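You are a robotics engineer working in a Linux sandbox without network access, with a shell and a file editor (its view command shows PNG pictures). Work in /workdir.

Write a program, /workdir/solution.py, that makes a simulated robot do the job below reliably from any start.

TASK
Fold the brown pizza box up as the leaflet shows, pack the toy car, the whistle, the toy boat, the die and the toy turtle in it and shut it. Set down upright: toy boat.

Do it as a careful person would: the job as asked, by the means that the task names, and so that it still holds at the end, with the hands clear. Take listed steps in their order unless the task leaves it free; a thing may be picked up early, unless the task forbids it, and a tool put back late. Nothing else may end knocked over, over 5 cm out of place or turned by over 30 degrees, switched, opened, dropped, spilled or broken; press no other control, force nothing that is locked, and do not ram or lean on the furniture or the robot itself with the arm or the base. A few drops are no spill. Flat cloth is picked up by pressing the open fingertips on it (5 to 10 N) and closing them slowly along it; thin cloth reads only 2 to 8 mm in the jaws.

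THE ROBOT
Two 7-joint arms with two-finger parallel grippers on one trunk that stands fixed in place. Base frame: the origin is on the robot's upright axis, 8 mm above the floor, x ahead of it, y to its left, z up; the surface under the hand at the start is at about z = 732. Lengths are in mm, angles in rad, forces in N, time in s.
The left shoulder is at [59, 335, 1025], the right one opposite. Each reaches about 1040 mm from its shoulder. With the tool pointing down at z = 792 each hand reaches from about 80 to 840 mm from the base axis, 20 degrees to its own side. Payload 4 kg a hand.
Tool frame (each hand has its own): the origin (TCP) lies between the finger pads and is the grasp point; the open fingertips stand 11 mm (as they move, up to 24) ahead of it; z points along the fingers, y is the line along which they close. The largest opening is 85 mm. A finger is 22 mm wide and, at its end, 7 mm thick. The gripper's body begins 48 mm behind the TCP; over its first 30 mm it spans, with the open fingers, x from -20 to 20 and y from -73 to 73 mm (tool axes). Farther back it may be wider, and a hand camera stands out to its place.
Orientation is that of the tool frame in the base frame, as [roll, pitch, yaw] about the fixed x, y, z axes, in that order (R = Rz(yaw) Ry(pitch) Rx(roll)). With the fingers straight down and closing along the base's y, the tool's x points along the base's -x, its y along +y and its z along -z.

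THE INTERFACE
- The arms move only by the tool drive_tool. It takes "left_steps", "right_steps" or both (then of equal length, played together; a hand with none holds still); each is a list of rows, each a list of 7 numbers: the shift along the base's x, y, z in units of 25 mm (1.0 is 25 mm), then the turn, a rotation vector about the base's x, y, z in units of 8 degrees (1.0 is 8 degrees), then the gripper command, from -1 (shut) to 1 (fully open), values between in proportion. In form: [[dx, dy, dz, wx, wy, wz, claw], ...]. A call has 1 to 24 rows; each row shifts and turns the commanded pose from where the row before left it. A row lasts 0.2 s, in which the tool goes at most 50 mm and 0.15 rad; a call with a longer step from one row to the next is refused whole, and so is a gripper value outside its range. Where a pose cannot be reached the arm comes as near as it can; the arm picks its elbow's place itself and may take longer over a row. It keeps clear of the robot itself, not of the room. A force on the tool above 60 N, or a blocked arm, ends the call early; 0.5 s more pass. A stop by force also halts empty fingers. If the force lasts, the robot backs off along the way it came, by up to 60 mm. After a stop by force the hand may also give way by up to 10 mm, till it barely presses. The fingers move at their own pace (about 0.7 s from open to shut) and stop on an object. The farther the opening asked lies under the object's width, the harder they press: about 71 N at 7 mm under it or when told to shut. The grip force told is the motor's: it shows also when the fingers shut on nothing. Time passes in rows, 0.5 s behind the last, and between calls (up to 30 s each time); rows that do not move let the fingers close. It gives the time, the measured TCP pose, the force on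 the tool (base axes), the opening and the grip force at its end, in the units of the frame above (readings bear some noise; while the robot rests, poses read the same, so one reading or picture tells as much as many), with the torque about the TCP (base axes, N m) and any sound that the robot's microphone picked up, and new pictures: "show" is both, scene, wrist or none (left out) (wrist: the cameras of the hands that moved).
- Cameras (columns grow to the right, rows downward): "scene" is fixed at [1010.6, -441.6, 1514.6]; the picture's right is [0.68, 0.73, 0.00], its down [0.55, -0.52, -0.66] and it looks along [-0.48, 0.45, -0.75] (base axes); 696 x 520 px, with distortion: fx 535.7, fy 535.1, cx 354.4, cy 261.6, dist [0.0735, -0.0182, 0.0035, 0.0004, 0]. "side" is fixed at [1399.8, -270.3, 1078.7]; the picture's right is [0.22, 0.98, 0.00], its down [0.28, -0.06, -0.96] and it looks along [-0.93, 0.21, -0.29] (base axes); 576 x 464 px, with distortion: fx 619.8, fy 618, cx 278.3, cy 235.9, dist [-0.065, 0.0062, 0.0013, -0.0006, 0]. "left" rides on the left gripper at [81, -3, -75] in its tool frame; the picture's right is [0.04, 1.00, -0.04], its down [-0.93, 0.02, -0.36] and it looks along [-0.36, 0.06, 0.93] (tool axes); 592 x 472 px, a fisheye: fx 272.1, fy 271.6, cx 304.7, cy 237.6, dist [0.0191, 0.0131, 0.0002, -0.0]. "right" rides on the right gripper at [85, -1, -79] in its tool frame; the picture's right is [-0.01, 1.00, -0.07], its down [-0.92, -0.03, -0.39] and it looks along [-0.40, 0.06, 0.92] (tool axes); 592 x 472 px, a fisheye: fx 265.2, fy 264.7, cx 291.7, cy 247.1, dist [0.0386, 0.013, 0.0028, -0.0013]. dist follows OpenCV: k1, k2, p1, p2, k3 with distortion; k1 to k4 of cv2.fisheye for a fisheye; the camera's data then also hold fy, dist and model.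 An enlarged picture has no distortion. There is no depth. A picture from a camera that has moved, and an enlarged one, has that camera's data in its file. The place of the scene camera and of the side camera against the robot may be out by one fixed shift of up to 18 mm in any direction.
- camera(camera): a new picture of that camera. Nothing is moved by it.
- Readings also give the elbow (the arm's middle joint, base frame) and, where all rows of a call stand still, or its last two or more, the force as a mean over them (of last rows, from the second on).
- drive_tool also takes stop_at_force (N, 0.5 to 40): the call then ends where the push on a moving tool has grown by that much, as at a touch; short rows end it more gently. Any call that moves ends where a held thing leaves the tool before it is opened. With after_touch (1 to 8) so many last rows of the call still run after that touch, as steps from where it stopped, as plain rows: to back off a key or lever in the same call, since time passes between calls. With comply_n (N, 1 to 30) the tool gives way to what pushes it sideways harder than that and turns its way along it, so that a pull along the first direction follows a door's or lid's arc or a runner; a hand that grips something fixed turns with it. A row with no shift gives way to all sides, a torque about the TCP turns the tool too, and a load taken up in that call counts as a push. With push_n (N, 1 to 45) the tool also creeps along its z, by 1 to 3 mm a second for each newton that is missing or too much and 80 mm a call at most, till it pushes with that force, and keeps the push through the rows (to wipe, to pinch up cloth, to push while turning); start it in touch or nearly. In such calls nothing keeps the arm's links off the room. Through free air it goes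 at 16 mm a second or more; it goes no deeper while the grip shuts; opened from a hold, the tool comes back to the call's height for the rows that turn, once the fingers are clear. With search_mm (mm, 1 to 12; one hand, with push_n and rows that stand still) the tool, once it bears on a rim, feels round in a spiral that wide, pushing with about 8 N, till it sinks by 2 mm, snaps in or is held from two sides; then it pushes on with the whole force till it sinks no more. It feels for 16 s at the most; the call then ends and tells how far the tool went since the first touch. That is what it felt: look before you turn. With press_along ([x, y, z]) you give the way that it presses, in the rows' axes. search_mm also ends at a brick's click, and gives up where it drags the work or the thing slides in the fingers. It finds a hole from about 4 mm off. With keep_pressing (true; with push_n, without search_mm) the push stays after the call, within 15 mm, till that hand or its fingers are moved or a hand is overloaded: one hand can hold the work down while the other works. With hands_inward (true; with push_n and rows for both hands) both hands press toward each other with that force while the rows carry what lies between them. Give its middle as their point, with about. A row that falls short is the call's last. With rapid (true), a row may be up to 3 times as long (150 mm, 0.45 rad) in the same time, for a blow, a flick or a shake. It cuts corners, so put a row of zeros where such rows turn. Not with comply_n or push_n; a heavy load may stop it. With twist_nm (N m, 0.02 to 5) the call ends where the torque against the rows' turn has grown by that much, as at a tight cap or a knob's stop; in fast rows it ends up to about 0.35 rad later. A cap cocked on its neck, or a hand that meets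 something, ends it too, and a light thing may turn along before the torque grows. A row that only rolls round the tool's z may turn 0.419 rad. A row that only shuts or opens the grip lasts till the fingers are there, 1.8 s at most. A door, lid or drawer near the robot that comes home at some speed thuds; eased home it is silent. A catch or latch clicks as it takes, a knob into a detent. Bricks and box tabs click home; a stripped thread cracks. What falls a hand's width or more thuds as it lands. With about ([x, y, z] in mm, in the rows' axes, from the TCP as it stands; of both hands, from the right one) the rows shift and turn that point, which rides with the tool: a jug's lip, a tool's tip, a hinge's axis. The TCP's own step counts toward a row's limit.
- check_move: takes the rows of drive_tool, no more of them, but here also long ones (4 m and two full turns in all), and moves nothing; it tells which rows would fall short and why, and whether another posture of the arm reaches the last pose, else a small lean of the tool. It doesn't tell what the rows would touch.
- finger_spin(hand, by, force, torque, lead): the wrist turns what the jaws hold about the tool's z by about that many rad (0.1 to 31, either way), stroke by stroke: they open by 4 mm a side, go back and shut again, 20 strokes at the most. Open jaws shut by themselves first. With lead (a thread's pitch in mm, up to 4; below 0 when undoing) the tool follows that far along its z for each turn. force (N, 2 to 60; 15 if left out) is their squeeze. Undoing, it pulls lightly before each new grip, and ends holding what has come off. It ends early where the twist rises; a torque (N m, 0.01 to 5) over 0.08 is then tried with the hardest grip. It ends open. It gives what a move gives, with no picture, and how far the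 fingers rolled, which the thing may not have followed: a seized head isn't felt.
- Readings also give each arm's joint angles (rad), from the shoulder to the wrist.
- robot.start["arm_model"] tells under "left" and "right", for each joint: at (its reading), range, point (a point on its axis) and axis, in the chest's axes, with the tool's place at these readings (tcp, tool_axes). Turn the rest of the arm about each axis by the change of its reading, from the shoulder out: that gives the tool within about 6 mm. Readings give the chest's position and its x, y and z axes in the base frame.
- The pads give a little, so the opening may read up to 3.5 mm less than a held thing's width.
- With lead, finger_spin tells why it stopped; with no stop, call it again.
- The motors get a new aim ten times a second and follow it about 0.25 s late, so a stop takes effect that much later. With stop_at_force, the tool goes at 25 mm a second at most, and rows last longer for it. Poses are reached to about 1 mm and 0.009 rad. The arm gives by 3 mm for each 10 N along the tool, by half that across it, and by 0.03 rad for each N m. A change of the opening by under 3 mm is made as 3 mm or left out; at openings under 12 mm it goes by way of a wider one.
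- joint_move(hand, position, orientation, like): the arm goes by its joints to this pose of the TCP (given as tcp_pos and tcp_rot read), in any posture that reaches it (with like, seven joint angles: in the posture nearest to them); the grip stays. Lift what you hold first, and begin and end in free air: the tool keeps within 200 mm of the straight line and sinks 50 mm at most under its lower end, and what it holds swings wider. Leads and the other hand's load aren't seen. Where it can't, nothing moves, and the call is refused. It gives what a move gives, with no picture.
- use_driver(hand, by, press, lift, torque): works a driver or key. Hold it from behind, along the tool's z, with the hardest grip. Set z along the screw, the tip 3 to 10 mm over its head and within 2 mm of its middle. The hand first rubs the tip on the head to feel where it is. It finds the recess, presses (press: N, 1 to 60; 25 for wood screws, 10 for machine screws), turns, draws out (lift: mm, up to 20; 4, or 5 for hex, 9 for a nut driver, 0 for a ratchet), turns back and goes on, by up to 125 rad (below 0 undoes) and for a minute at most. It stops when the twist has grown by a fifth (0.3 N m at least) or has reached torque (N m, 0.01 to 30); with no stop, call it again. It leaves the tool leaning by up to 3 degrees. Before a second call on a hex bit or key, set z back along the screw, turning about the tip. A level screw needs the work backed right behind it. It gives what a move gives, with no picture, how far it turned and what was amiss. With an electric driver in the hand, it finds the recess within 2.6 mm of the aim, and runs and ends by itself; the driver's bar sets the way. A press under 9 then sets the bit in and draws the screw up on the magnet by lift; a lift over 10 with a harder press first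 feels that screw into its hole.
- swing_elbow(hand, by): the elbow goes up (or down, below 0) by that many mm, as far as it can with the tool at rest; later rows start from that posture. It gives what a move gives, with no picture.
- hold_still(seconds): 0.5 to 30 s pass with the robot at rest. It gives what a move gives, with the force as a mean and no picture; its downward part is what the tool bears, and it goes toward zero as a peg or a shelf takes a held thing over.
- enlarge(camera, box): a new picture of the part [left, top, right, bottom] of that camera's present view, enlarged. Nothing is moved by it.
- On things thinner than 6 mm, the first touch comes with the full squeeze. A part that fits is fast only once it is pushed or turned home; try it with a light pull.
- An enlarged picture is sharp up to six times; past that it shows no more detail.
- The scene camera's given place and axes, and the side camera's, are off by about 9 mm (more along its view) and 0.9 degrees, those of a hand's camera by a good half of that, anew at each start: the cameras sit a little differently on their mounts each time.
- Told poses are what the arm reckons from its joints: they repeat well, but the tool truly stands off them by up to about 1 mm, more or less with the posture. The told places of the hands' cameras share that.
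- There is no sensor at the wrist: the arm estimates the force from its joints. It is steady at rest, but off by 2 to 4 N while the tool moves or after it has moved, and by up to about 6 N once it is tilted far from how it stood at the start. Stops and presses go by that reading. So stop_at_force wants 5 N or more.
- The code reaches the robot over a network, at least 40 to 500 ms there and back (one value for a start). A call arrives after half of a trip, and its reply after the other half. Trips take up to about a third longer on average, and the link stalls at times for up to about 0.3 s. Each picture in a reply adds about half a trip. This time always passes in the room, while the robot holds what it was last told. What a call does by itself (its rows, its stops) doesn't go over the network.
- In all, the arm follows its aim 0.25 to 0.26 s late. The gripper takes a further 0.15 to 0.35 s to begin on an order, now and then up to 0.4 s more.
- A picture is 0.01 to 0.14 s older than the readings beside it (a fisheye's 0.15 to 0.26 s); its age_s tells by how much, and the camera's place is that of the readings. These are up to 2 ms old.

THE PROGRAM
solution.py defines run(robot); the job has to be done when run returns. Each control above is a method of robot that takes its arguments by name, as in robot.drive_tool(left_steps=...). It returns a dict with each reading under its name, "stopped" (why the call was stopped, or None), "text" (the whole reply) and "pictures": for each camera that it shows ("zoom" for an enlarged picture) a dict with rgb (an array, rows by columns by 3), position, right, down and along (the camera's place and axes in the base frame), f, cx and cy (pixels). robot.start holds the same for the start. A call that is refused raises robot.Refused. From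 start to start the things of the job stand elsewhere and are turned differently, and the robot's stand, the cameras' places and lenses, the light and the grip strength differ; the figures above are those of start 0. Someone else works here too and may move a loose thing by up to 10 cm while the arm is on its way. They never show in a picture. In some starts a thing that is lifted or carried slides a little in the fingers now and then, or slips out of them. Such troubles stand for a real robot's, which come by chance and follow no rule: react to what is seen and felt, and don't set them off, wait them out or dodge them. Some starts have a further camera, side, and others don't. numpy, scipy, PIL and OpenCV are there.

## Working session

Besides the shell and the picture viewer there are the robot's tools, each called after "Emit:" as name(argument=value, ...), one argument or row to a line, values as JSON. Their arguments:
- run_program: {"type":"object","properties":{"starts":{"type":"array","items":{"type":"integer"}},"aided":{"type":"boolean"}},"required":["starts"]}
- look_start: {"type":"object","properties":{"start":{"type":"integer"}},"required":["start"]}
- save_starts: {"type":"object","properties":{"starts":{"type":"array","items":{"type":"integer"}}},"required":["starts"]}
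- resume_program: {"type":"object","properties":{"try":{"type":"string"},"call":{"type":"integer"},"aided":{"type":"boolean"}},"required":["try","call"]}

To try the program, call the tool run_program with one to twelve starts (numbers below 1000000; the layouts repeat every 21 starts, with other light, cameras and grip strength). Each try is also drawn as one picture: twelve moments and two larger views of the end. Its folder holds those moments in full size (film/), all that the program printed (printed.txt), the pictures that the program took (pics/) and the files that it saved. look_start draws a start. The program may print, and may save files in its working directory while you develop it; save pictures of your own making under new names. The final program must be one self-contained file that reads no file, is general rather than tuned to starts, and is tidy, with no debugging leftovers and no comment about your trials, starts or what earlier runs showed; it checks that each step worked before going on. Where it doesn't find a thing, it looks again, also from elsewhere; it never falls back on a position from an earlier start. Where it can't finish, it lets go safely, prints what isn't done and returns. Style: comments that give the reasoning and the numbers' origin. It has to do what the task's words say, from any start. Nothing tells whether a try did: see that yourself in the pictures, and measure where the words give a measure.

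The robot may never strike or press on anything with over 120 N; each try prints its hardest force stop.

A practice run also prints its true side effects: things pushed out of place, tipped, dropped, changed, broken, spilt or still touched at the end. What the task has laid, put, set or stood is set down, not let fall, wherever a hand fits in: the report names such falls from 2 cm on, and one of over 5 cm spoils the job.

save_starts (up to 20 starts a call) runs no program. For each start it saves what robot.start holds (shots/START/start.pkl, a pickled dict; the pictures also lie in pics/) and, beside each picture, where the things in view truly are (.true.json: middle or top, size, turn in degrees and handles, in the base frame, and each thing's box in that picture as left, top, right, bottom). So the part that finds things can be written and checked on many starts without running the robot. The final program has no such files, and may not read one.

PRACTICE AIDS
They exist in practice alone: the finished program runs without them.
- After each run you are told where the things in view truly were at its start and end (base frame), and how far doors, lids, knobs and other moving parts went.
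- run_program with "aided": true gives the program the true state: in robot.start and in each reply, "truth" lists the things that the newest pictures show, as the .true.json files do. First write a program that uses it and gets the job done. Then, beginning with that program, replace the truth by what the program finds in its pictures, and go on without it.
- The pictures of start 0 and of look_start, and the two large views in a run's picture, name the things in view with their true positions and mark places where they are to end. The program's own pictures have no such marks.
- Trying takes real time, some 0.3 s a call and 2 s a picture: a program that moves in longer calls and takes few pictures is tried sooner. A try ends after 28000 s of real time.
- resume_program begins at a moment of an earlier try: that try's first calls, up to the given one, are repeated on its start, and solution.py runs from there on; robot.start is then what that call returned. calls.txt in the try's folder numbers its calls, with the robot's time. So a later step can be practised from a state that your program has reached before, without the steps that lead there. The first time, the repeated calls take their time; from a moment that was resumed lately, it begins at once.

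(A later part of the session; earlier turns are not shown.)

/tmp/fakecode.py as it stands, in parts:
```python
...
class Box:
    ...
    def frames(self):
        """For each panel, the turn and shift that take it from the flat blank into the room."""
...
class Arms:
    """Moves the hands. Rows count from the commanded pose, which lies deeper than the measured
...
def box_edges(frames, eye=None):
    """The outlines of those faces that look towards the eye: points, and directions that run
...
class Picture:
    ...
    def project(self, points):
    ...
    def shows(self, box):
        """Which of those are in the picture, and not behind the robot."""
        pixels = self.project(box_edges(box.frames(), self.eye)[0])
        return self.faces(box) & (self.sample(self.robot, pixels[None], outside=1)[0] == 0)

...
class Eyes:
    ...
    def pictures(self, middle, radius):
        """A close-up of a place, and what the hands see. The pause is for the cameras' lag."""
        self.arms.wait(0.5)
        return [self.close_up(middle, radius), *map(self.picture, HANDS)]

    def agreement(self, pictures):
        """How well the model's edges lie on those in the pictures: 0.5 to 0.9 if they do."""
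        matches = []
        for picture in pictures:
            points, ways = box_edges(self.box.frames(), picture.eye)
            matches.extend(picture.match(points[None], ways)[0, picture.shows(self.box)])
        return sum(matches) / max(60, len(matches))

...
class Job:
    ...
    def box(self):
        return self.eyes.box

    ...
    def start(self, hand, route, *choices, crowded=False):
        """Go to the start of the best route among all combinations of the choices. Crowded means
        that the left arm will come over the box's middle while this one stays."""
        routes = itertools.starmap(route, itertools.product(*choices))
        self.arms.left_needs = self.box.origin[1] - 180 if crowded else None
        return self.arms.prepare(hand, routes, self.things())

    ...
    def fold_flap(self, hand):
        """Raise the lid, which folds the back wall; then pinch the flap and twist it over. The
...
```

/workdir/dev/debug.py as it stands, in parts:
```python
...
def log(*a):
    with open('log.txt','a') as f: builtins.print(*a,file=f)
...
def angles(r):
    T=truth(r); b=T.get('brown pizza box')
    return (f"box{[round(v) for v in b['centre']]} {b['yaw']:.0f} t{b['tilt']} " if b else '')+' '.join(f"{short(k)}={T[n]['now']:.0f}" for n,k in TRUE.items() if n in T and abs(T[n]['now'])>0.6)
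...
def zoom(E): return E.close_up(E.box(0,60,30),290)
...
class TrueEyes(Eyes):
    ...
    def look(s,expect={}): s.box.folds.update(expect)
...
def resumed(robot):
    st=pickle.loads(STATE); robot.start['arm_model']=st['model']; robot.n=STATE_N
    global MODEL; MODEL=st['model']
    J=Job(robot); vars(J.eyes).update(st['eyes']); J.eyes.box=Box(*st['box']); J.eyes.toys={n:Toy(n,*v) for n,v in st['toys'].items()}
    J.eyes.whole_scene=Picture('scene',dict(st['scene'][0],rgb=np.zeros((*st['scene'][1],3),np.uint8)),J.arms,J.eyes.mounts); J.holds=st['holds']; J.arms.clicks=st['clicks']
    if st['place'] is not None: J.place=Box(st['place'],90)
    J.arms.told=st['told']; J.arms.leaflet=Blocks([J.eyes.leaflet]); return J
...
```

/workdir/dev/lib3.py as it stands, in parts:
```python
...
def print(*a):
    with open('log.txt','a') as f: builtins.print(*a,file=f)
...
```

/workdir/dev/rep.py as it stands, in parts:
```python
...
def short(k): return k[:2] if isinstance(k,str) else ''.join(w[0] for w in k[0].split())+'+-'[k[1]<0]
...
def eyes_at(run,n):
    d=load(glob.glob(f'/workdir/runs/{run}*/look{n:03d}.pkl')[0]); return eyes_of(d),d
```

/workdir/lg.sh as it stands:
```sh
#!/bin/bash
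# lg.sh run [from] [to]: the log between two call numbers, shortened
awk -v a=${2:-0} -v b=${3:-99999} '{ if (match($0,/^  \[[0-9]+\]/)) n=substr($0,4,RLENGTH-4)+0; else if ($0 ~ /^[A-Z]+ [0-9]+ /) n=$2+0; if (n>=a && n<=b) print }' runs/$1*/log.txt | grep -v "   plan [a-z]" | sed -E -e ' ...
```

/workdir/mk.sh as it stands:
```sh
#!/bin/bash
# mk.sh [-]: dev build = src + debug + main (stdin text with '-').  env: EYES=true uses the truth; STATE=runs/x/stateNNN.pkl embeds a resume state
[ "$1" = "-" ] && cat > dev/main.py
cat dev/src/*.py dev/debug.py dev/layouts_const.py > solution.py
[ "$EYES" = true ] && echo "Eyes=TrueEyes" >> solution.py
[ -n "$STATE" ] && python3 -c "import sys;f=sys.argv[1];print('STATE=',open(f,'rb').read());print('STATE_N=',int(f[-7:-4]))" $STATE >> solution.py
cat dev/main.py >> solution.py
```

```bash
cd /workdir && cat dev/rep.py; sed -n 1,260p dev/src/d_eyes.py
```

```text
"""replay helper: E,d=eyes_at(run,n)"""
from data import *
import sys,time,os
ns=source(); globals().update(ns)
TRUE={'front wall':'front','wall top':'rim','inner wall':'inner','back wall':'back','lid':'lid','lid flap':'flap'}
for _w,_s in (('right',1),('left',-1)):
    for _n in ('side','front ear','back ear','lid wing'): TRUE[_w+' '+_n]=(_n.replace('lid ',''),_s)
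def short(k): return k[:2] if isinstance(k,str) else ''.join(w[0] for w in k[0].split())+'+-'[k[1]<0]
class R(Stub):
    def camera(s,camera): return dict(pictures={camera:s.pics[camera]})
    def enlarge(s,camera,box): return dict(pictures={'zoom':s.pics['scene']})
    def hold_still(s,seconds): return s.reading
ST=start(0)
def eyes_of(d):
    r=R(dict(ST,**d['reading'])); r.start['arm_model']=ST['arm_model']; r.pics,r.reading=d['pics'],d['reading']; arms=Arms(r); E=Eyes(r,arms)
    E.mounts=d['mounts']; E.box=Box(d['origin'],d['yaw'],d['folds']); E.toys={n:Toy(n,*v) for n,v in d['toys'].items()}; E.leaflet_foot=d['foot']
    E.whole_scene=Picture('scene',ST['pictures']['scene'],arms,E.mounts); return E
def eyes_at(run,n):
    d=load(glob.glob(f'/workdir/runs/{run}*/look{n:03d}.pkl')[0]); return eyes_of(d),d
# ---------------------------------------------------------------------------------------
# The eyes.

def outline_samples(outline, spacing=6):
    """Points along an outline that runs anticlockwise, and its direction at each."""
    points, ways = [], []
    for a, b in zip(outline, outline[1:] + outline[:1]):
        a, b = vec(*a, CARD / 2), vec(*b, CARD / 2)
        count = int(np.linalg.norm(b - a) / spacing)
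        points += [a + (b - a) * (k + 0.5) / count for k in range(count)]
        ways += [unit(b - a)] * count
    return np.array(points), np.array(ways)


SAMPLES = {name: outline_samples(panel[3]) for name, panel in PANELS.items()}
OWNERS = np.repeat(np.arange(len(PANELS)), [len(points) for points, _ in SAMPLES.values()])
FOREIGN = np.arange(len(PANELS))[:, None] != OWNERS   # for each panel, the other panels' points


def box_edges(frames, eye=None):
    """The outlines of those faces that look towards the eye: points, and directions that run
    anticlockwise as seen from there. With no eye, the outlines in the card's middle."""
    points, ways = [], []
    for name, (axes, shift) in frames.items():
        facing = 0 if eye is None else np.sign((eye - shift) @ axes[:, 2] - CARD / 2)
        points.append((SAMPLES[name][0] + facing * CARD / 2 * Z) @ axes.T + shift)
        ways.append((facing or 1) * SAMPLES[name][1] @ axes.T)
    return np.vstack(points), np.vstack(ways)


def box_normals(frames):
    return np.array([axes[:, 2] for axes, _ in frames.values()])[OWNERS]


def free_edges(box):
    """Which outline points are edges: cuts and folded creases, where no card goes straight on."""
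    frames, blocks = box.frames(), Blocks(box.blocks())
    points, ways = box_edges(frames)
    beyond = blocks.local(points + 4 * np.cross(ways, box_normals(frames)))
    return ~((abs(beyond) < blocks.halves[:, None]).all(axis=2) & FOREIGN).any(axis=0)


class Picture:
    """A picture with its camera. The camera's mount holds how far it truly sits off its told
    place: a shift and a rotation vector in degrees, both in its own axes."""

    def __init__(self, camera, data, arms, mounts):
        self.camera, self.data, self.mounts = camera, data, mounts
        # In logarithms, an edge is as strong in the shade as in the light.
        self.logs = cv2.GaussianBlur(np.log(data['rgb'].astype(np.float32) + 20), (0, 0), 0.8)
        self.robot = np.zeros(self.logs.shape[:2], np.uint8)
        for hand in HANDS:
            self.mask_arm(arms, hand)
        self.grains, self.dark = {}, None

    def mask_arm(self, arms, hand):
        tcp, axes = arms.measured(hand)
        fingers = finger_points(arms.opening(hand) + 0.2)
        parts = [tcp + fingers[(fingers[:, 1] * side > 0) & (abs(fingers[:, 2] - z) < 20)] @ axes.T
                 for side in (1, -1) for z in (10, -15, -40, -65)]
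        if hand != self.camera:
            ball = np.array([unit(vec(*way)) for way in itertools.product((-1, 0, 1), repeat=3) if any(way)])
            parts += [middle + 1.15 * radius * ball for middle, radius in zip(arms.balls(hand), RADII)]
        for part in parts:
            if (part.mean(axis=0) - self.eye) @ self.data['along'] > 0:
                hull = cv2.convexHull(np.clip(self.project(part), -3000, 3000).astype(np.int32))
                cv2.fillConvexPoly(self.robot, hull, 1)

    def place(self):
        told = np.stack([self.data[axis] for axis in ('right', 'down', 'along')], axis=1)
        mount = self.mounts[self.camera]
        return (self.data['position'] + told @ mount[:3],
                told @ Rotation.from_rotvec(np.radians(mount[3:])).as_matrix())

    @property
    def eye(self):
        return self.place()[0]

    def project(self, points):
        eye, axes = self.place()
        data, (x, y, z) = self.data, np.moveaxis((points - eye) @ axes, -1, 0)
        if data.get('model') == 'fisheye':
            radius = np.hypot(x, y) + 1e-9
            angle = np.arctan2(radius, z)
            x, y = np.array([x, y]) * angle * np.polyval([*data['dist'][::-1], 1], angle ** 2) / radius
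        else:
            x, y = np.clip(np.array([x, y]) / np.maximum(z, 1), -1.2, 1.2)
            k1, k2, p1, p2, k3 = data.get('dist', np.zeros(5))
            r2 = x * x + y * y
            swell = np.polyval([k3, k2, k1, 1], r2) + 2 * (p1 * y + p2 * x)
            x, y = x * swell + p2 * r2, y * swell + p1 * r2
        return np.stack([data['f'] * x + data['cx'], data.get('fy', data['f']) * y + data['cy']], axis=-1)

    def edges(self, points, ways):
        """The pixels of outline points, and the way out of their face there."""
        pixels = self.project(points)
        along = self.project(points + ways) - pixels
        return pixels, along[..., ::-1] * (-1, 1) / (np.linalg.norm(along, axis=-1, keepdims=True) + 1e-9)

    @staticmethod
    def sample(image, pixels, outside=0):
        return cv2.remap(image, pixels.astype(np.float32), None, cv2.INTER_LINEAR, borderValue=outside)

    def faces(self, box):
        """Which of the box's outline points are edges that no card hides."""
        points, _ = box_edges(box.frames(), self.eye)
        return free_edges(box) & ~(Blocks(box.blocks()).hide(points, self.eye) & FOREIGN).any(axis=0)

    def shows(self, box):
        """Which of those are in the picture, and not behind the robot."""
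        pixels = self.project(box_edges(box.frames(), self.eye)[0])
        return self.faces(box) & (self.sample(self.robot, pixels[None], outside=1)[0] == 0)

    def from_above(self, places, box):
        """The picture redrawn on a level grid of places, and where it has them in plain sight."""
        pixels = self.project(places)
        return (self.sample(self.data['rgb'], pixels),
                (self.sample(self.robot, pixels, outside=1) == 0) & ~self.behind_card(places, box))

    def behind_card(self, places, box):
        hidden = Blocks(box.blocks()).hide(places.reshape(-1, 3), self.eye)
        return hidden.any(axis=0).reshape(places.shape[:2])

    def grain(self, blur):
        """Which way the picture's edges run, as cosine and sine of twice their normal's angle, and
        blurred by so many pixels. Steps in brightness of under a tenth hardly count."""
        logs = cv2.GaussianBlur(self.logs, (0, 0), 0.1 + blur / 2)
        dx, dy = (cv2.Sobel(logs, cv2.CV_32F, *order, scale=np.hypot(0.8, blur / 2) / 8)
                  for order in ((1, 0), (0, 1)))
        strength = (dx * dx + dy * dy).sum(axis=2, keepdims=True) + 0.044 ** 2
        grain = np.dstack([(dx * dx - dy * dy).sum(axis=2), 2 * (dx * dy).sum(axis=2)]) / strength
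        return cv2.GaussianBlur(grain * (self.robot[..., None] == 0), (0, 0), 0.1 + 0.8 * blur)

    def match(self, points, ways, blur=0):
        """For each outline point, how well the picture's grain runs along it: 1 on a clear edge,
        0 on average elsewhere. A blur (mm) lets edges count that lie about so far off."""
        pixels, normals = self.edges(points, ways)
        if blur not in self.grains:
            self.grains[blur] = self.grain(blur * self.data['f'] / np.linalg.norm(points.mean(axis=(0, 1)) - self.eye))
        grain, (x, y) = self.sample(self.grains[blur], pixels), np.moveaxis(normals, -1, 0)
        return grain[..., 0] * (x * x - y * y) + grain[..., 1] * 2 * x * y

    def fluted(self, points, ways):
        """For each outline point, how plainly the dark dashes of a cut edge's flutes pass by it."""
        if self.dark is None:
            scale = self.data['f'] / np.linalg.norm(points.mean(axis=0) - self.eye)
            patch = cv2.getStructuringElement(cv2.MORPH_ELLIPSE, (2 * int(1 + 2.5 * scale) + 1,) * 2)
            dips = cv2.morphologyEx(self.logs.mean(axis=2), cv2.MORPH_BLACKHAT, patch)
            self.dark = cv2.GaussianBlur(dips ** 2 / (dips ** 2 + 0.2 ** 2), (0, 0), 0.8 * scale)
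        along = np.linspace(-4, 4, 7)[:, None, None]
        return np.ptp(self.sample(self.dark, self.project(points + along * ways)), axis=0)

    def nearest_edges(self, points, ways, reach):
        """For each outline point, the pixel of the picture's edge within reach (mm), and a normal
        as long as that edge is to be trusted. Card is mostly lighter than what lies beyond it:
        the table, or its own dark flutes."""
        pixels, normals = self.edges(points, ways)
        scale = np.maximum(1, self.data['f'] / np.linalg.norm(points - self.eye, axis=1, keepdims=True))
        parts, out = np.linspace(-1, 1, 33), (normals * scale)[:, None]
        places = pixels[:, None] + out * reach * parts[:, None]
        fall = self.sample(self.logs, places - out / 2) - self.sample(self.logs, places + out / 2)
        strength = np.linalg.norm(fall, axis=2) * np.where(fall.sum(axis=2) > 0, 1, 0.4)
        peak = (strength > np.roll(strength, 1, axis=1)) & (strength >= np.roll(strength, -1, axis=1))
        trust = (peak & (abs(parts) < 1)) * strength ** 2 / (strength ** 2 + 0.08 ** 2)
        best = np.arange(len(points)), np.argmax(trust * np.exp(-parts ** 2), axis=1)
        return places[best], normals / scale * (trust / (1 + 4 * parts ** 2))[best][:, None]


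def search(sights, middle, reach, step, turns):
    """Try outlines at every shift within reach and every turn about their middle. The sights
    are (picture, points, ways). Gives the best shift and turn."""
    steps = np.arange(-reach, reach + 1, step)
    shifts = np.array(list(itertools.product(steps, steps, [0])), float)
    scores = []
    for spin in turns:
        about = turn(Z, spin).T
        scores.append(sum(picture.match((points - middle) @ about + middle + shifts[:, None],
                                        ways @ about, step / 2).sum(axis=1) for picture, points, ways in sights))
    best_turn, best_shift = np.unravel_index(np.argmax(scores), np.shape(scores))
    return shifts[best_shift], turns[best_turn]


DEBUG = []  #DEV


def grid(middle, reach, step):
    steps = np.arange(-reach, reach + 1, step)
    return middle + steps[None, :, None] * X + steps[:, None, None] * Y


def purity(rgb, name):
    """How strongly each pixel has a toy's hue. The root keeps its shaded faces in."""
    return np.maximum(0, (np.sqrt(rgb + 10.0) @ np.transpose(TOYS[name][1])).min(axis=2)).astype(np.float32)


def widened(mask, by):
    patch = cv2.getStructuringElement(cv2.MORPH_ELLIPSE, (2 * by + 1,) * 2)
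    return cv2.dilate(mask.astype(np.uint8), patch) > 0


def cut_out(rgb, seen, card, name):
    """How much of each pixel belongs to the toy in the middle, and how strong its hue is.

    Table and card each have a little of some toys' hues; that is taken off. Blur mixes the toy's
    rim with this ground, and glare pales its top. So the hue only gives the toy's core. Round
    that, what counts is how far a colour is off the ground's, in any shade.
    """
    hue, roots = purity(rgb, name), np.sqrt(rgb + 10.0)
    ground_hue, ground = np.zeros_like(hue), np.zeros_like(roots)
    for part in sorted(filter(np.any, (seen & card, seen & ~card)), key=lambda part: np.median(hue[part])):
        ground_hue[widened(part, 4)] = np.percentile(hue[part], 55)
        ground[widened(part, 4)] = unit(np.median(roots[part], axis=0))
    hue = cv2.GaussianBlur((hue - ground_hue) * seen, (0, 0), 1.5)
    strongest = cv2.GaussianBlur(hue, (0, 0), 2.5)[35:-35, 35:-35].max()
    if strongest < 0.4:
        return None, 0
    core = hue > 0.4 * strongest
    toy = np.median(roots[core], axis=0)
    apart = toy - ground * (ground @ toy)[..., None]
    share = np.maximum(3 * (roots * apart).sum(axis=2) / (apart @ toy + 1e-9), 4.5 * hue / strongest)
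    share = (np.clip(share - 0.7, 0, 1) * widened(core, 8) * seen).astype(np.float32)
    return cv2.morphologyEx(share, cv2.MORPH_CLOSE, np.ones((7, 7))) * seen, strongest


def match_toy(name, near, pictures, box):
    """Fit a toy's silhouette to its hue within 20 mm of a place. Gives how well the two overlap,
    from 0 to 1 and less for a faint hue, and the toy."""
    level, window, half = 10, 62, 42
    near = box.floor_under(near)
    places, sights, faint = grid(near + level * Z, window, 1), [], 0
    for picture in pictures:
        rgb, seen = picture.from_above(places, box)
        if seen[half:-half, half:-half].mean() > 0.4:
            ray = picture.eye - near
            card = picture.behind_card(picture.eye + (places - picture.eye) * (1 + (level + CARD) / ray[2]), box)
            coloured, strongest = cut_out(rgb, seen, card, name)
            faint = min(1, max(faint, strongest / 2.5))
            if strongest:
                sights.append((coloured, seen.astype(np.float32), ray / ray[2],
                               min(strongest, 2) * picture.data['f'] * ray[2] ** 2 / np.linalg.norm(ray) ** 3))
                DEBUG.append((rgb, coloured, strongest))  #DEV
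    best = 0, None
    for yaw in range(0, 360, 4) if sights else ():
        both = either = 1e-9
        for coloured, seen, slant, weight in sights:
            shape = np.zeros((2 * half + 1,) * 2, np.float32)
            for part in TOYS[name][2]:
                corners = part @ turn(Z, yaw).T
                flat = (corners - slant * (corners[:, 2:] - level))[:, :2] + half
                cv2.fillConvexPoly(shape, cv2.convexHull((8 * flat).astype(np.int32)), 1, shift=3)
            overlap, area = (cv2.matchTemplate(image, shape, cv2.TM_CCORR) for image in (coloured, seen))
            both += weight * overlap
            either += weight * np.maximum(400, area + coloured.sum() - overlap)
        _, score, _, at = cv2.minMaxLoc(faint * both / either)
        if score > best[0]:
            best = score, Toy(name, near + vec(*at, 0) - (window - half) * (X + Y), yaw)
    return best


def likely_spots(name, places, allowed, pictures, box):
```

```bash
cd /workdir && sed -n 300,434p dev/src/d_eyes.py; grep -E "^LOOK|RETRY" runs/058_start2010/log.txt | sed -n '20,45p' | cut -c1-100
```

```text
        """How well the model's edges lie on those in the pictures: 0.5 to 0.9 if they do."""
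        matches = []
        for picture in pictures:
            points, ways = box_edges(self.box.frames(), picture.eye)
            matches.extend(picture.match(points[None], ways)[0, picture.shows(self.box)])
        return sum(matches) / max(60, len(matches))

    def seek_box(self, pictures, reach, step, turns):
        box = self.box
        sights = [(picture, *(part[picture.faces(box)][::3] for part in box_edges(box.frames(), picture.eye)))
                  for picture in pictures]
        shift, spin = search(sights, box.origin, reach, step, turns)
        self.box = Box(box.origin + shift, box.yaw + spin, box.folds)

    def targets(self, picture, reach):
        """Where a picture has the edges that it should show of the box, if any."""
        shown = picture.shows(self.box)
        points, ways = (part[shown] for part in box_edges(self.box.frames(), picture.eye))
        return [(picture, shown, *picture.nearest_edges(points, ways, reach))] if shown.any() else []

    def fit(self, pictures, reaches, folds=(), cameras=(), height=0.01):
        """Pull the model's edges onto the pictures' by least squares, taking edges from ever less
        far off (mm). The box's place is free, and so are the named folds and cameras' mounts, each
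        within its spread; the cameras' spreads are the robot's data."""
        first, mounts = self.box, dict(self.mounts)
        spreads = np.concatenate([(30, 30, height, 10), [6] * len(folds), *(
            np.repeat((3, 0.35) if camera in HANDS else (12, 0.6), 3) for camera in cameras)])

        def change(by):
            by = by * spreads
            self.box = Box(first.origin + by[:3], first.yaw + by[3], first.folds)
            for name, degrees in zip(folds, by[4:]):
                self.box.folds[name] += degrees
            self.mounts.update(zip(cameras, by[4 + len(folds):].reshape(-1, 6)))
            return self.box.frames()

        def misses(by):
            frames = change(by)
            return np.concatenate([by * reach] + [
                ((picture.project(box_edges(frames, picture.eye)[0][shown]) - goals) * pull).sum(axis=1)
                for picture, shown, goals, pull in targets])

        best = np.concatenate([np.zeros(4 + len(folds)), *(mounts[camera] for camera in cameras)]) / spreads
        for reach in reaches:
            change(best)
            targets = [target for picture in pictures
                       for target in self.views.get(picture) or self.targets(picture, reach)]
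            miss = misses(best)
            slopes = [(misses(best + 0.001 * one) - miss) / 0.001 for one in np.eye(len(best))]
            best = best - np.linalg.lstsq(np.transpose(slopes), miss, rcond=None)[0]
        change(best)

    def find_blank(self, picture, guesses, *range_of_search):
        """Seek the flat blank round each guess, and say whether the best fit is a good one."""
        found = {}
        for self.box in guesses:
            self.seek_box([picture], *range_of_search)
            self.fit([picture], (16, 11, 7, 5, 3), height=10)
            found[self.agreement([picture])] = self.box
        self.box = found[max(found)]
        self.fit([picture], (4, 3, 2), cameras=[picture.camera], height=10)
        return self.agreement([picture]) > 0.55

    def first_look(self):
        """Find the flat blank anywhere in front of the robot, and the leaflet to the left of it."""
        self.mounts = {camera: np.zeros(6) for camera in self.robot.start['pictures']}
        pictures = {camera: self.picture(camera) for camera in self.mounts}
        self.whole_scene, self.views, self.toys = pictures['scene'], {}, {}
        was, guesses = self.box, [Box(vec(560, -80, 735), yaw) for yaw in range(0, 360, 45)]
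        if not any(self.find_blank(pictures[camera], guesses, 264, 12, np.arange(0, 45, 3.75))
                   for camera in ('scene', *HANDS)):
            self.box = was
            raise Failed('the flat box is not to be seen')
        self.find_leaflet(pictures.values(), self.box.origin + 240 * Y, 0, 192, 16, range(-24, 25, 3))

    def find_leaflet(self, pictures, foot, yaw, *range_of_search):
        axes = leaflet_block(foot, yaw)[1]
        points, ways = outline_samples(whole([(210, 0), (210, 328)]), 15)
        shift, spin = search([(picture, foot + points @ axes.T, ways @ axes.T) for picture in pictures],
                             foot, *range_of_search)
        self.leaflet_foot, self.leaflet_yaw = foot + shift, yaw + spin
        self.leaflet = leaflet_block(foot + shift, yaw + spin)

    def keep_view(self, camera):
        """Take a view of the blank and find its edges, whatever that camera is off by."""
        self.arms.wait(0.5)
        view = self.picture(camera)
        guesses = [Box(self.box.origin + z * Z, self.box.yaw) for z in range(-30, 31, 15)]
        if not self.find_blank(view, guesses, 48, 8, range(-4, 5, 2)):
            raise Failed(f'the {camera} camera does not show the flat box')
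        self.views[view] = self.targets(view, 2)

    def calibrate(self, table=None):
        """Fit blank and cameras to all kept views. The table's height is free till it has been felt."""
        if table:
            self.box.origin[2] = table
        self.fit(self.views, (2, 2, 2), cameras=('scene', *HANDS), height=0.01 if table else 20)
        self.scores = [self.agreement([view]) for view in self.views]  #DEV
        if min(self.agreement([view]) for view in self.views) < 0.45:
            raise Failed('the views of the flat box do not agree')
        self.find_leaflet(self.views, self.leaflet_foot * (1, 1, 0) + self.box.origin * Z, self.leaflet_yaw,
                          42, 6, range(-4, 5))
        for name in TOYS:
            self.seek_toy(name, self.views)
        self.calibrated = table is not None

    def measure_fold(self, name, pictures):
        """Try a crease at all angles, and take the one that puts the edges beyond it on those in
        the pictures. A cut edge that faces a camera is best known by its flutes. A panel seen
        edge-on counts for little, as it falls in line with its own crease."""
        box, scores, beyond = self.box, {}, {name}
        expected, (_, crease, out, _) = box.folds[name], PANELS[name]
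        for panel, (parent, *_) in PANELS.items():
            if parent in beyond:
                beyond.add(panel)
        moving = np.concatenate([((points - crease) @ out > 8) & (panel in beyond)
                                 for panel, (points, _) in SAMPLES.items()])
        angles = range(-12, 121, 2)
        if name == 'lid':   # the lines printed on it would pass for its front edge
            moving &= abs(box_edges(box.frames())[1] @ box.x) < 0.9
            angles = range(70, 97, 2) if box.folds['back'] > 70 else range(6, 61, 2)
        for box.folds[name] in angles:
            frames = box.frames()
            (middles, ways), normals = box_edges(frames), box_normals(frames)
            score = -abs(box.folds[name] - expected) / 15
            for picture in pictures:
                rays = (picture.eye - middles) / np.linalg.norm(picture.eye - middles, axis=1, keepdims=True)
                edges = picture.match(box_edges(frames, picture.eye)[0][None], ways, 2)[0]
                edges *= np.minimum(1, 4 * abs((rays * normals).sum(axis=1)))
                flutes = picture.fluted(middles, ways) * ((rays * np.cross(ways, normals)).sum(axis=1) > 0.1)
                score += (edges + 4 * flutes - 0.1)[moving & picture.shows(box)].sum()
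            scores[score] = box.folds[name]
        box.folds[name] = scores[max(scores)]
        self.curve = scores  #DEV

LOOK 197 341s cpu2 [ 493.5 -130.5  732.1] -94.3 ag[48.] 
LOOK 219 394s cpu5 [ 579.6 -140.7  732.1] 90.0 ag[47.] ba=36 fl=64 
LOOK 234 431s cpu5 [ 579.7 -140.6  732.1] 89.8 ag[46.] ba=38 w+=58 
LOOK 249 475s cpu5 [ 579.7 -140.8  732.1] 89.6 ag[42.] ba=40 w+=90 
LOOK 256 491s cpu4 [ 579.5 -142.7  732.1] 89.8 ag[42.] ba=40 
LOOK 276 538s cpu5 [ 580.  -139.3  732.1] 90.2 ag[52.] ba=40 w-=58 
LOOK 289 578s cpu5 [ 583.1 -141.3  732.1] 89.4 ag[50.] ba=39 w-=94 
LOOK 315 623s cpu1 [ 579.6 -139.   732.1] 89.6 ag[57.] ba=101 
LOOK 323 633s cpu1 [ 579.6 -137.7  732.1] 89.9 ag[58.] ba=102 
RETRY pack_toy ('whistle',) the left hand has no clear way pack_toy:1894 > take_toy:1876 > park:1141
LOOK 338 651s cpu1 [ 581.6 -140.3  732.1] 89.0 ag[54.] ba=41 
LOOK 361 683s cpu4 [ 581.6 -140.3  732.1] 89.0 ag[35.] ba=41 FAILED
RETRY pack_toy ('whistle',) the box is not to be seen pack_toy:1902 > approach:1123 > g:2163 > look:
LOOK 371 706s cpu1 [ 581.2 -140.3  732.1] 89.6 ag[67.] ba=34 
LOOK 394 742s cpu1 [ 581.  -139.5  732.1] 90.1 ag[54.] ba=40 
LOOK 402 752s cpu1 [ 580.6 -139.3  732.1] 90.3 ag[56.] ba=40 
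RETRY pack_toy ('die',) the right hand did not get hold of the die pack_toy:1894 > take_toy:1886 > p
LOOK 440 803s cpu1 [ 581.  -139.8  732.1] 89.4 ag[67.] ba=34 
LOOK 468 842s cpu1 [ 578.7 -141.6  732.1] 89.9 ag[54.] ba=28 
LOOK 476 852s cpu1 [ 578.9 -141.2  732.1] 90.0 ag[57.] ba=28 
LOOK 504 897s cpu4 [ 579.7 -138.9  732.1] 88.2 ag[50.] ba=42 
LOOK 509 904s cpu4 [ 577.6 -142.5  732.1] 91.2 ag[46. 50.] ba=38 
LOOK 514 912s cpu4 [ 579.6 -139.5  732.1] 88.6 ag[49.] ba=30 
LOOK 519 920s cpu1 [ 578.8 -140.   732.1] 89.4 ag[54.] ba=54 
LOOK 527 930s cpu1 [ 579.3 -140.8  732.1] 89.9 ag[55.] ba=50 
LOOK 540 950s cpu4 [ 582.3 -141.1  732.1] 89.8 ag[47.] ba=38 
```

```bash
cd /workdir && cat > dev/show.py <<'E'
"""show.py run n [n...] : model drawn on the pictures of looks -> /tmp/show.png"""
from rep import *
rows=[]
for n in sys.argv[2:]:
    E,d=eyes_at(sys.argv[1],int(n))
    try: E.look(*d['args']) if d['tag']=='look' else setattr(E,'last',E.pictures(E.box.origin,290))
    except Failed as e: print(e)
    print(n,E.box.origin,E.box.yaw,{short(k):round(v) for k,v in E.box.folds.items() if v},getattr(E,'scores',0),[(p.camera,round(E.agreement([p]),2),int(p.shows(E.box).sum())) for p in E.last])
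    ims=[]
    for p in E.last:
        im=p.data['rgb'][...,::-1].copy(); px=p.project(box_edges(E.box.frames(),p.eye)[0])[p.shows(E.box)]
        for q in px: cv2.circle(im,tuple(int(v) for v in q),1,(0,255,0),-1)
        ims.append(cv2.resize(im,(int(im.shape[1]*380/im.shape[0]),380)))
    rows.append(np.hstack(ims))
w=max(r.shape[1] for r in rows); cv2.imwrite('/tmp/show.png',np.vstack([np.pad(r,((0,0),(0,w-r.shape[1]),(0,0))) for r in rows]))
E
cd dev; export OMP_NUM_THREADS=1; python3 show.py 058_start2010 323 361; cd ..; W=130 ./lg.sh 058_start2015 200 302 | grep -E "LOOK|RETRY|fold_flap|!" | head -60
```

```text
323 [ 579.6 -137.7  732.1] 89.8972226668976 {'fr': 90, 'ri': 83, 'in': 97, 'ba': 102, 'fl': 64, 's+': 90, 's-': 90, 'fe+': 90, 'fe-': 90, 'be+': 90, 'be-': 90, 'w+': 90, 'w-': 94} [np.float64(0.5831000069185219)] [('scene', 0.0, 0), ('left', np.float64(0.53), 290), ('right', np.float64(0.76), 82)]
the box is not to be seen
361 [ 581.6 -140.3  732.1] 88.9761713410845 {'fr': 90, 'ri': 83, 'in': 97, 'ba': 41, 'fl': 64, 's+': 90, 's-': 90, 'fe+': 90, 'fe-': 90, 'be+': 90, 'be-': 90, 'w+': 90, 'w-': 94} [np.float64(0.34997712421673316)] [('scene', 0.0, 0), ('left', np.float64(0.33), 309), ('right', np.float64(0.7), 86)]
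LOOK 201 307s cpu1 [597.1 -112.3 730.9] 106.5 ag[57.] fr=92 
 [208] turn_round<fold_flap r [-39. -78.1 82.8] err [1. -0.1 0.8] F [0.3 0. -0.5] g 36.4 
LOOK 212 323s cpu0 [596.4 -112.6 730.9] 106.5 ag[58.] 
 [213] turn_round<fold_flap r [-39.6 -78.6 22.3] err [0.4 0.1 0.3] F [0.6 0.2 0.5] g 36.4 
 [215] turn_round<fold_flap r [-66.4 -51.1 54. ] err [0.7 0.1 -0.2] F [0.1 -1.6 0. ] g 9.5 
 [218] fold_flap<fold_lid l [133.6 183.6 95. ] err [-0.4 -1. 0.5] F [1.3 0.8 1.8] g 85.3 
 [219] fold_flap<fold_lid l [133.7 184.1 35. ] err [-0.3 -0.5 0.5] F [1.2 1.3 2.2] g 85.3 
 [220] fold_flap<fold_lid l [105.5 183.9 34.9] err [-0.5 -0.7 0.4] F [1.5 2. 1. ] g 85.3 
 [221] fold_flap<fold_lid r [-39.9 -76.9 22.5] err [0.1 1.1 0.5] F [-1.6 0.6 1.9] g 9.5 
 [222] fold_flap<fold_lid l [106.6 35.5 96.9] err [0.6 -0.4 0.1] F [2.7 3. 0.1] g 85.3 
 [223] fold_flap<fold_lid l [24.2 80.1 211.4] err [-0.8 -1.4 0.4] F [0.4 1.1 1.1] g 0.0 
 [224] pinch<fold_flap l [24.2 79.9 211.4] err [-0.8 -1.6 0.4] F [0.4 1.2 1.1] g 0.0 
RETRY fold_flap ('left',) the left hand did not get hold of the flap fold_flap:1719 > pinch:1168
LOOK 232 365s cpu5 [583.1 -122.1 730.9] 90.1 ag[51.] ba=28 fl=26 
 [234] hold_front<fold_flap r [-39. -77.9 79.2] err [1. 0.1 -0.8] F [-0.6 0.9 -0.3] g 36.0 
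LOOK 238 376s cpu4 [582.8 -123.6 730.9] 90.2 ag[50.] ba=32 
 [239] hold_front<fold_flap r [-38. -78.2 22.3] err [0.7 0.1 -0.2] F [0. 0.3 -0.1] g 36.0 
 [241] fold_flap<fold_lid l [129.8 177.4 106.4] err [-0.6 -0.9 -1.1] F [0.2 1.1 2.3] g 84.7 
 [242] fold_flap<fold_lid l [129.9 177.1 46.6] err [-0.5 -1.2 -0.9] F [-0.4 0.7 2. ] g 84.7 
 [243] fold_flap<fold_lid l [102.1 177.5 46.6] err [-0.3 -0.8 -0.9] F [1.4 1.3 1.8] g 84.7 
 [244] fold_flap<fold_lid l [102.3 35.6 96.4] err [-0.1 -0.3 -1. ] F [0.2 3.1 0.7] g 85.3 
 [245] fold_flap<fold_lid l [24. 80.6 210.6] err [-1. -0.9 -0.4] F [0.2 0.6 1.1] g 0.0 
 [246] pinch<fold_flap l [24.2 80.6 210.7] err [-0.8 -0.9 -0.3] F [0. 0.7 1.2] g 0.0 
RETRY fold_flap ('left',) the left hand did not get hold of the flap fold_flap:1719 > pinch:1168
LOOK 254 414s cpu5 [589.7 -124.6 730.9] 87.1 ag[49. 51.] ba=28 fl=24 
 [255] hold_front<fold_flap r [-41. -77.8 80.7] err [-1. 0.2 0.7] F [-1.1 1.2 -0.9] g 36.0 
LOOK 259 423s cpu4 [589.6 -125.4 730.9] 87.3 ag[50.] ba=31 
 [260] hold_front<fold_flap r [-39. -77.5 22.2] err [0.5 0.4 -0.3] F [-1.5 0.5 0.5] g 36.0 
 [264] fold_flap<fold_lid l [130.8 178.6 107.7] err [0.4 0.3 0.2] F [0.3 0.5 0.8] g 85.3 
 [265] fold_flap<fold_lid l [130.4 178.8 47.2] err [-0. 0.5 -0.3] F [1. 0.2 1.7] g 84.7 
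 [266] fold_flap<fold_lid l [102.5 178.1 47.4] err [0.1 -0.2 -0.1] F [1. 1.2 1.2] g 84.7 
 [267] fold_flap<fold_lid l [102.9 36. 97.6] err [0.5 0.1 0.1] F [1.5 2.7 1.4] g 85.3 
 [268] fold_flap<fold_lid l [25.5 81.2 210.3] err [0.5 -0.3 -0.7] F [0. -0.4 0.6] g 0.0 
 [269] pinch<fold_flap l [25.6 81.1 210.4] err [0.6 -0.4 -0.6] F [0. -0.5 0.6] g 0.0 
RETRY fold_flap ('left',) the left hand did not get hold of the flap fold_flap:1719 > pinch:1168
LOOK 278 466s cpu2 [589.3 -124.7 730.9] 86.8 ag[53.] ba=33 fl=26 
 [279] hold_front<fold_flap r [-39.5 -77.2 79.8] err [0.5 0.8 -0.2] F [-0.2 1.2 0.1] g 36.4 
LOOK 283 473s cpu4 [589.3 -124.8 730.9] 86.9 ag[50.] ba=31 
 [284] hold_front<fold_flap r [-39.8 -77.3 22.2] err [0.3 0.7 -0.3] F [-0.6 -0.4 0.3] g 36.4 
 [287] fold_flap<fold_lid l [130.4 178. 107. ] err [-0. -0.3 -0.5] F [0. 1. 2.] g 84.7 
 [288] fold_flap<fold_lid l [130.1 177.8 47.1] err [-0.3 -0.6 -0.4] F [0.6 0.8 1.8] g 84.7 
 [289] fold_flap<fold_lid l [101.8 178.2 47.4] err [-0.6 -0.1 -0.1] F [-0.1 -0.9 0.5] g 84.7 
 [290] fold_flap<fold_lid l [102.4 36.1 97.1] err [0. 0.1 -0.3] F [1.2 1.5 0.4] g 85.3 
 ! stopped in row 11 (left hand): the held thing left the tool; the commanded pose is now the measured one
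 [292] fold_flap<fold_lid l [24.9 82.5 211.1] err [-0.1 1. 0.1] F [1.5 1.1 1.4] g 3.1 
 [293] pinch<fold_flap l [24.9 82.3 211. ] err [-0.1 0.8 0. ] F [1.6 1.1 1.8] g 3.1 
 [294] fold_flap<fold_lid l [25.1 234.3 104.3] err [0.1 -2. -0.8] F [-1.6 -7.3 -0.7] g 3.1 
 [295] fold_flap<fold_lid l [42.9 175.9 204.8] err [0.8 0.4 0.6] F [-0.2 -0.1 0.4] g 49.6 
 [296] settle<fold_flap r [-40.3 -78.1 22.1] err [-0.2 -0.2 -0.4] F [0. -0.3 -1.3] g 22.1 
LOOK 301 512s cpu5 [589.4 -124.8 730.9] 87.0 ag[41.] ba=21 fl=62 
```

View /tmp/show.png

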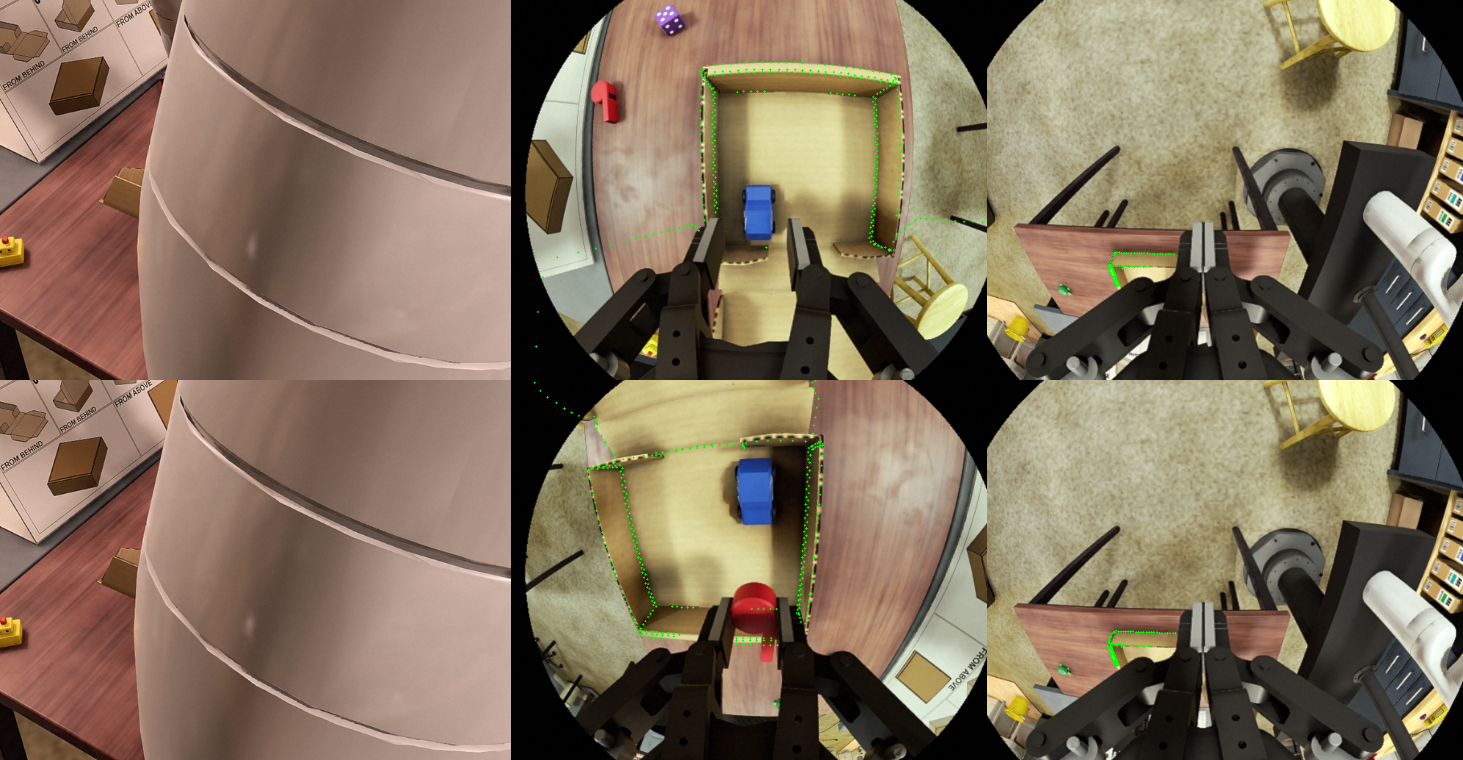

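```bash
cd /workdir && STATE=runs/058_start2015/state212.pkl ./mk.sh - <<E
def main(robot):
    J=resumed(robot)
    _f=Arms.follow
    def follow(s,hand,way,step=40,**how):
        way=list(way)
        if hand=='left' and step in(12,15):
            for i,p in enumerate(way):
                _f(s,hand,[p],step,**how)
                if step==12 and i in(0,5,7,8) or step==15 and i==6: zoom(J.eyes); log('ZOOM',angles(dict(truth=list(SEEN.values()))))
        else: return _f(s,hand,way,step,**how)
    Arms.follow=follow
    log(robot.start['right_gripper_force'] if 'right_gripper_force' in robot.start else '')
    try: J.fold_flap('left')
    finally: log(J.arms.reading['right_gripper_force'])
E
```

```text
(no output)
```

Emit:
resume_program(
  try="058_start2015",
  call=212,
  aided=true,
)

```text
start 2015: the program ran to its end; ended at 372 s after 43 calls; force stops 0; side effects: toy box front is still touched; toy box inner is still touched; picture: runs/059_start2015/film.png
truly, at the start (base frame, mm): brown pizza box middle [644.0, -97.0, 733.0], turned 112.0 degrees; toy car middle [439.0, 25.0, 742.0], turned 47.0 degrees; brown pizza box inside top [642.0, -98.0, 734.0], turned 112.0 degrees; whistle middle [336.0, -20.0, 740.0], turned -28.0 degrees; toy boat middle [567.0, 58.0, 744.0], turned -3.0 degrees; die middle [711.0, 93.0, 744.0], turned 120.0 degrees; toy turtle middle [874.0, 83.0, 741.0], turned 54.0 degrees; brown pizza box lid middle [459.0, -171.0, 733.0], turned to 0.0 degrees (shut 90.0, open 0.0); brown pizza box back wall middle [549.0, -135.0, 733.0], turned to -0.0 degrees (shut 90.0, open 0.0); brown pizza box left lid wing middle [491.0, -258.0, 733.0], turned to 0.0 degrees (shut 90.0, open 0.0); brown pizza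 box left back ear middle [588.0, -229.0, 733.0], turned to 0.0 degrees (shut 90.0, open 0.0); box leaflet middle [588.0, 221.0, 864.0], turned 4.0 degrees; brown pizza box right lid wing middle [422.0, -87.0, 733.0], turned to 0.0 degrees (shut 90.0, open 0.0); brown pizza box lid flap middle [373.0, -206.0, 733.0], turned to 0.0 degrees (shut 90.0, open 0.0); brown pizza box right back ear middle [512.0, -40.0, 733.0], turned to 0.0 degrees (shut 90.0, open 0.0); brown pizza box left side middle [682.0, -192.0, 733.0], turned to 0.0 degrees (shut 90.0, open 0.0)
truly, at the end (base frame, mm): brown pizza box middle [583.0, -123.0, 733.0], turned 90.0 degrees; toy car middle [439.0, 25.0, 742.0], turned 47.0 degrees; brown pizza box inside top [581.0, -123.0, 734.0], turned 90.0 degrees; whistle middle [353.0, -117.0, 740.0], turned -16.0 degrees; toy boat middle [567.0, 58.0, 744.0], turned -3.0 degrees; die middle [711.0, 93.0, 744.0], turned 120.0 degrees; toy turtle middle [874.0, 83.0, 741.0], turned 54.0 degrees; brown pizza box left front ear middle [662.0, -179.0, 754.0], turned to 89.5 degrees (shut 90.0, open 0.0); brown pizza box wall top middle [661.0, -123.0, 774.0], turned to 80.6 degrees (shut 90.0, open 0.0); brown pizza box inner wall middle [658.0, -123.0, 755.0], turned to 100.0 degrees (shut 90.0, open 0.0); brown pizza box front wall middle [665.0, -123.0, 754.0], turned to 89.7 degrees (shut 90.0, open 0.0); brown pizza box left side middle [583.0, -205.0, 754.0], turned to 88.6 degrees (shut 90.0, open 0.0); brown pizza box right front ear middle [661.0, -67.0, 753.0], turned to 89.5 degrees (shut 90.0, open 0.0); brown pizza box right side middle [583.0, -42.0, 753.0], turned to 89.7 degrees (shut 90.0, open 0.0); brown pizza box left back ear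 middle [505.0, -182.0, 754.0], turned to 89.6 degrees (shut 90.0, open 0.0); brown pizza box back wall middle [481.0, -123.0, 737.0], turned to 11.4 degrees (shut 90.0, open 0.0)
truly, parts that move: brown pizza box lid turns from 90 (shut) to 0 (open) degrees: 0 at the start, -0.8 to 76.2 on the way, 69.1 at the end; brown pizza box back wall turns from 90 (shut) to 0 (open) degrees: -0 at the start, -0.2 to 11.4 on the way, 11.4 at the end; brown pizza box left lid wing turns from 90 (shut) to 0 (open) degrees: 0 at the start, 0 to 0 on the way, 0 at the end; brown pizza box left back ear turns from 90 (shut) to 0 (open) degrees: 0 at the start, -23.2 to 158.1 on the way, 89.6 at the end; brown pizza box right lid wing turns from 90 (shut) to 0 (open) degrees: 0 at the start, 0 to 3.1 on the way, 1.5 at the end; brown pizza box lid flap turns from 90 (shut) to 0 (open) degrees: 0 at the start, 0 to 0 on the way, 0 at the end; brown pizza box right back ear turns from 90 (shut) to 0 (open) degrees: 0 at the start, -10.5 to 155.1 on the way, 88.1 at the end; brown pizza box left side turns from 90 (shut) to 0 (open) degrees: 0 at the start, 0 to 144.2 on the way, 88.6 at the end
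```

```bash
cd /workdir && grep -E "fold_flap<|ZOOM|STUCK|^[0-9]" runs/059_start2015/log.txt | sed 's/err \[[^]]*\]//; s/fold_flap<fold_lid//; s/  */ /g; s/fr=.*in=[0-9]*//; s/ fe[+-]=[0-9]*//g' | cut -c1-175; ls runs/059_start2015/pics | grep zoom | grep png
```

```text
0.0
ZOOM box[584, -124, 733] 90 t0  s+=90 be+=88 w+=3 s-=89 be-=90
ZOOM box[584, -123, 734] 90 t1  s+=90 be+=88 w+=3 s-=89 be-=90
ZOOM box[583, -123, 734] 90 t1  li=70 s+=90 be+=88 w+=2 s-=89 be-=90
ZOOM box[583, -123, 733] 90 t0  li=69 s+=90 be+=88 w+=2 s-=89 be-=90
ZOOM box[583, -123, 733] 90 t0  ba=11 li=69 s+=90 be+=88 w+=2 s-=89 be-=90
74.7
STUCK the left hand did not get hold of the flap run:2228 > main:2254 > fold_flap:1719 > pinch:1168
249_zoom.png
270_zoom.png
274_zoom.png
280_zoom.png
283_zoom.png
285_zoom.png
291_zoom.png
```

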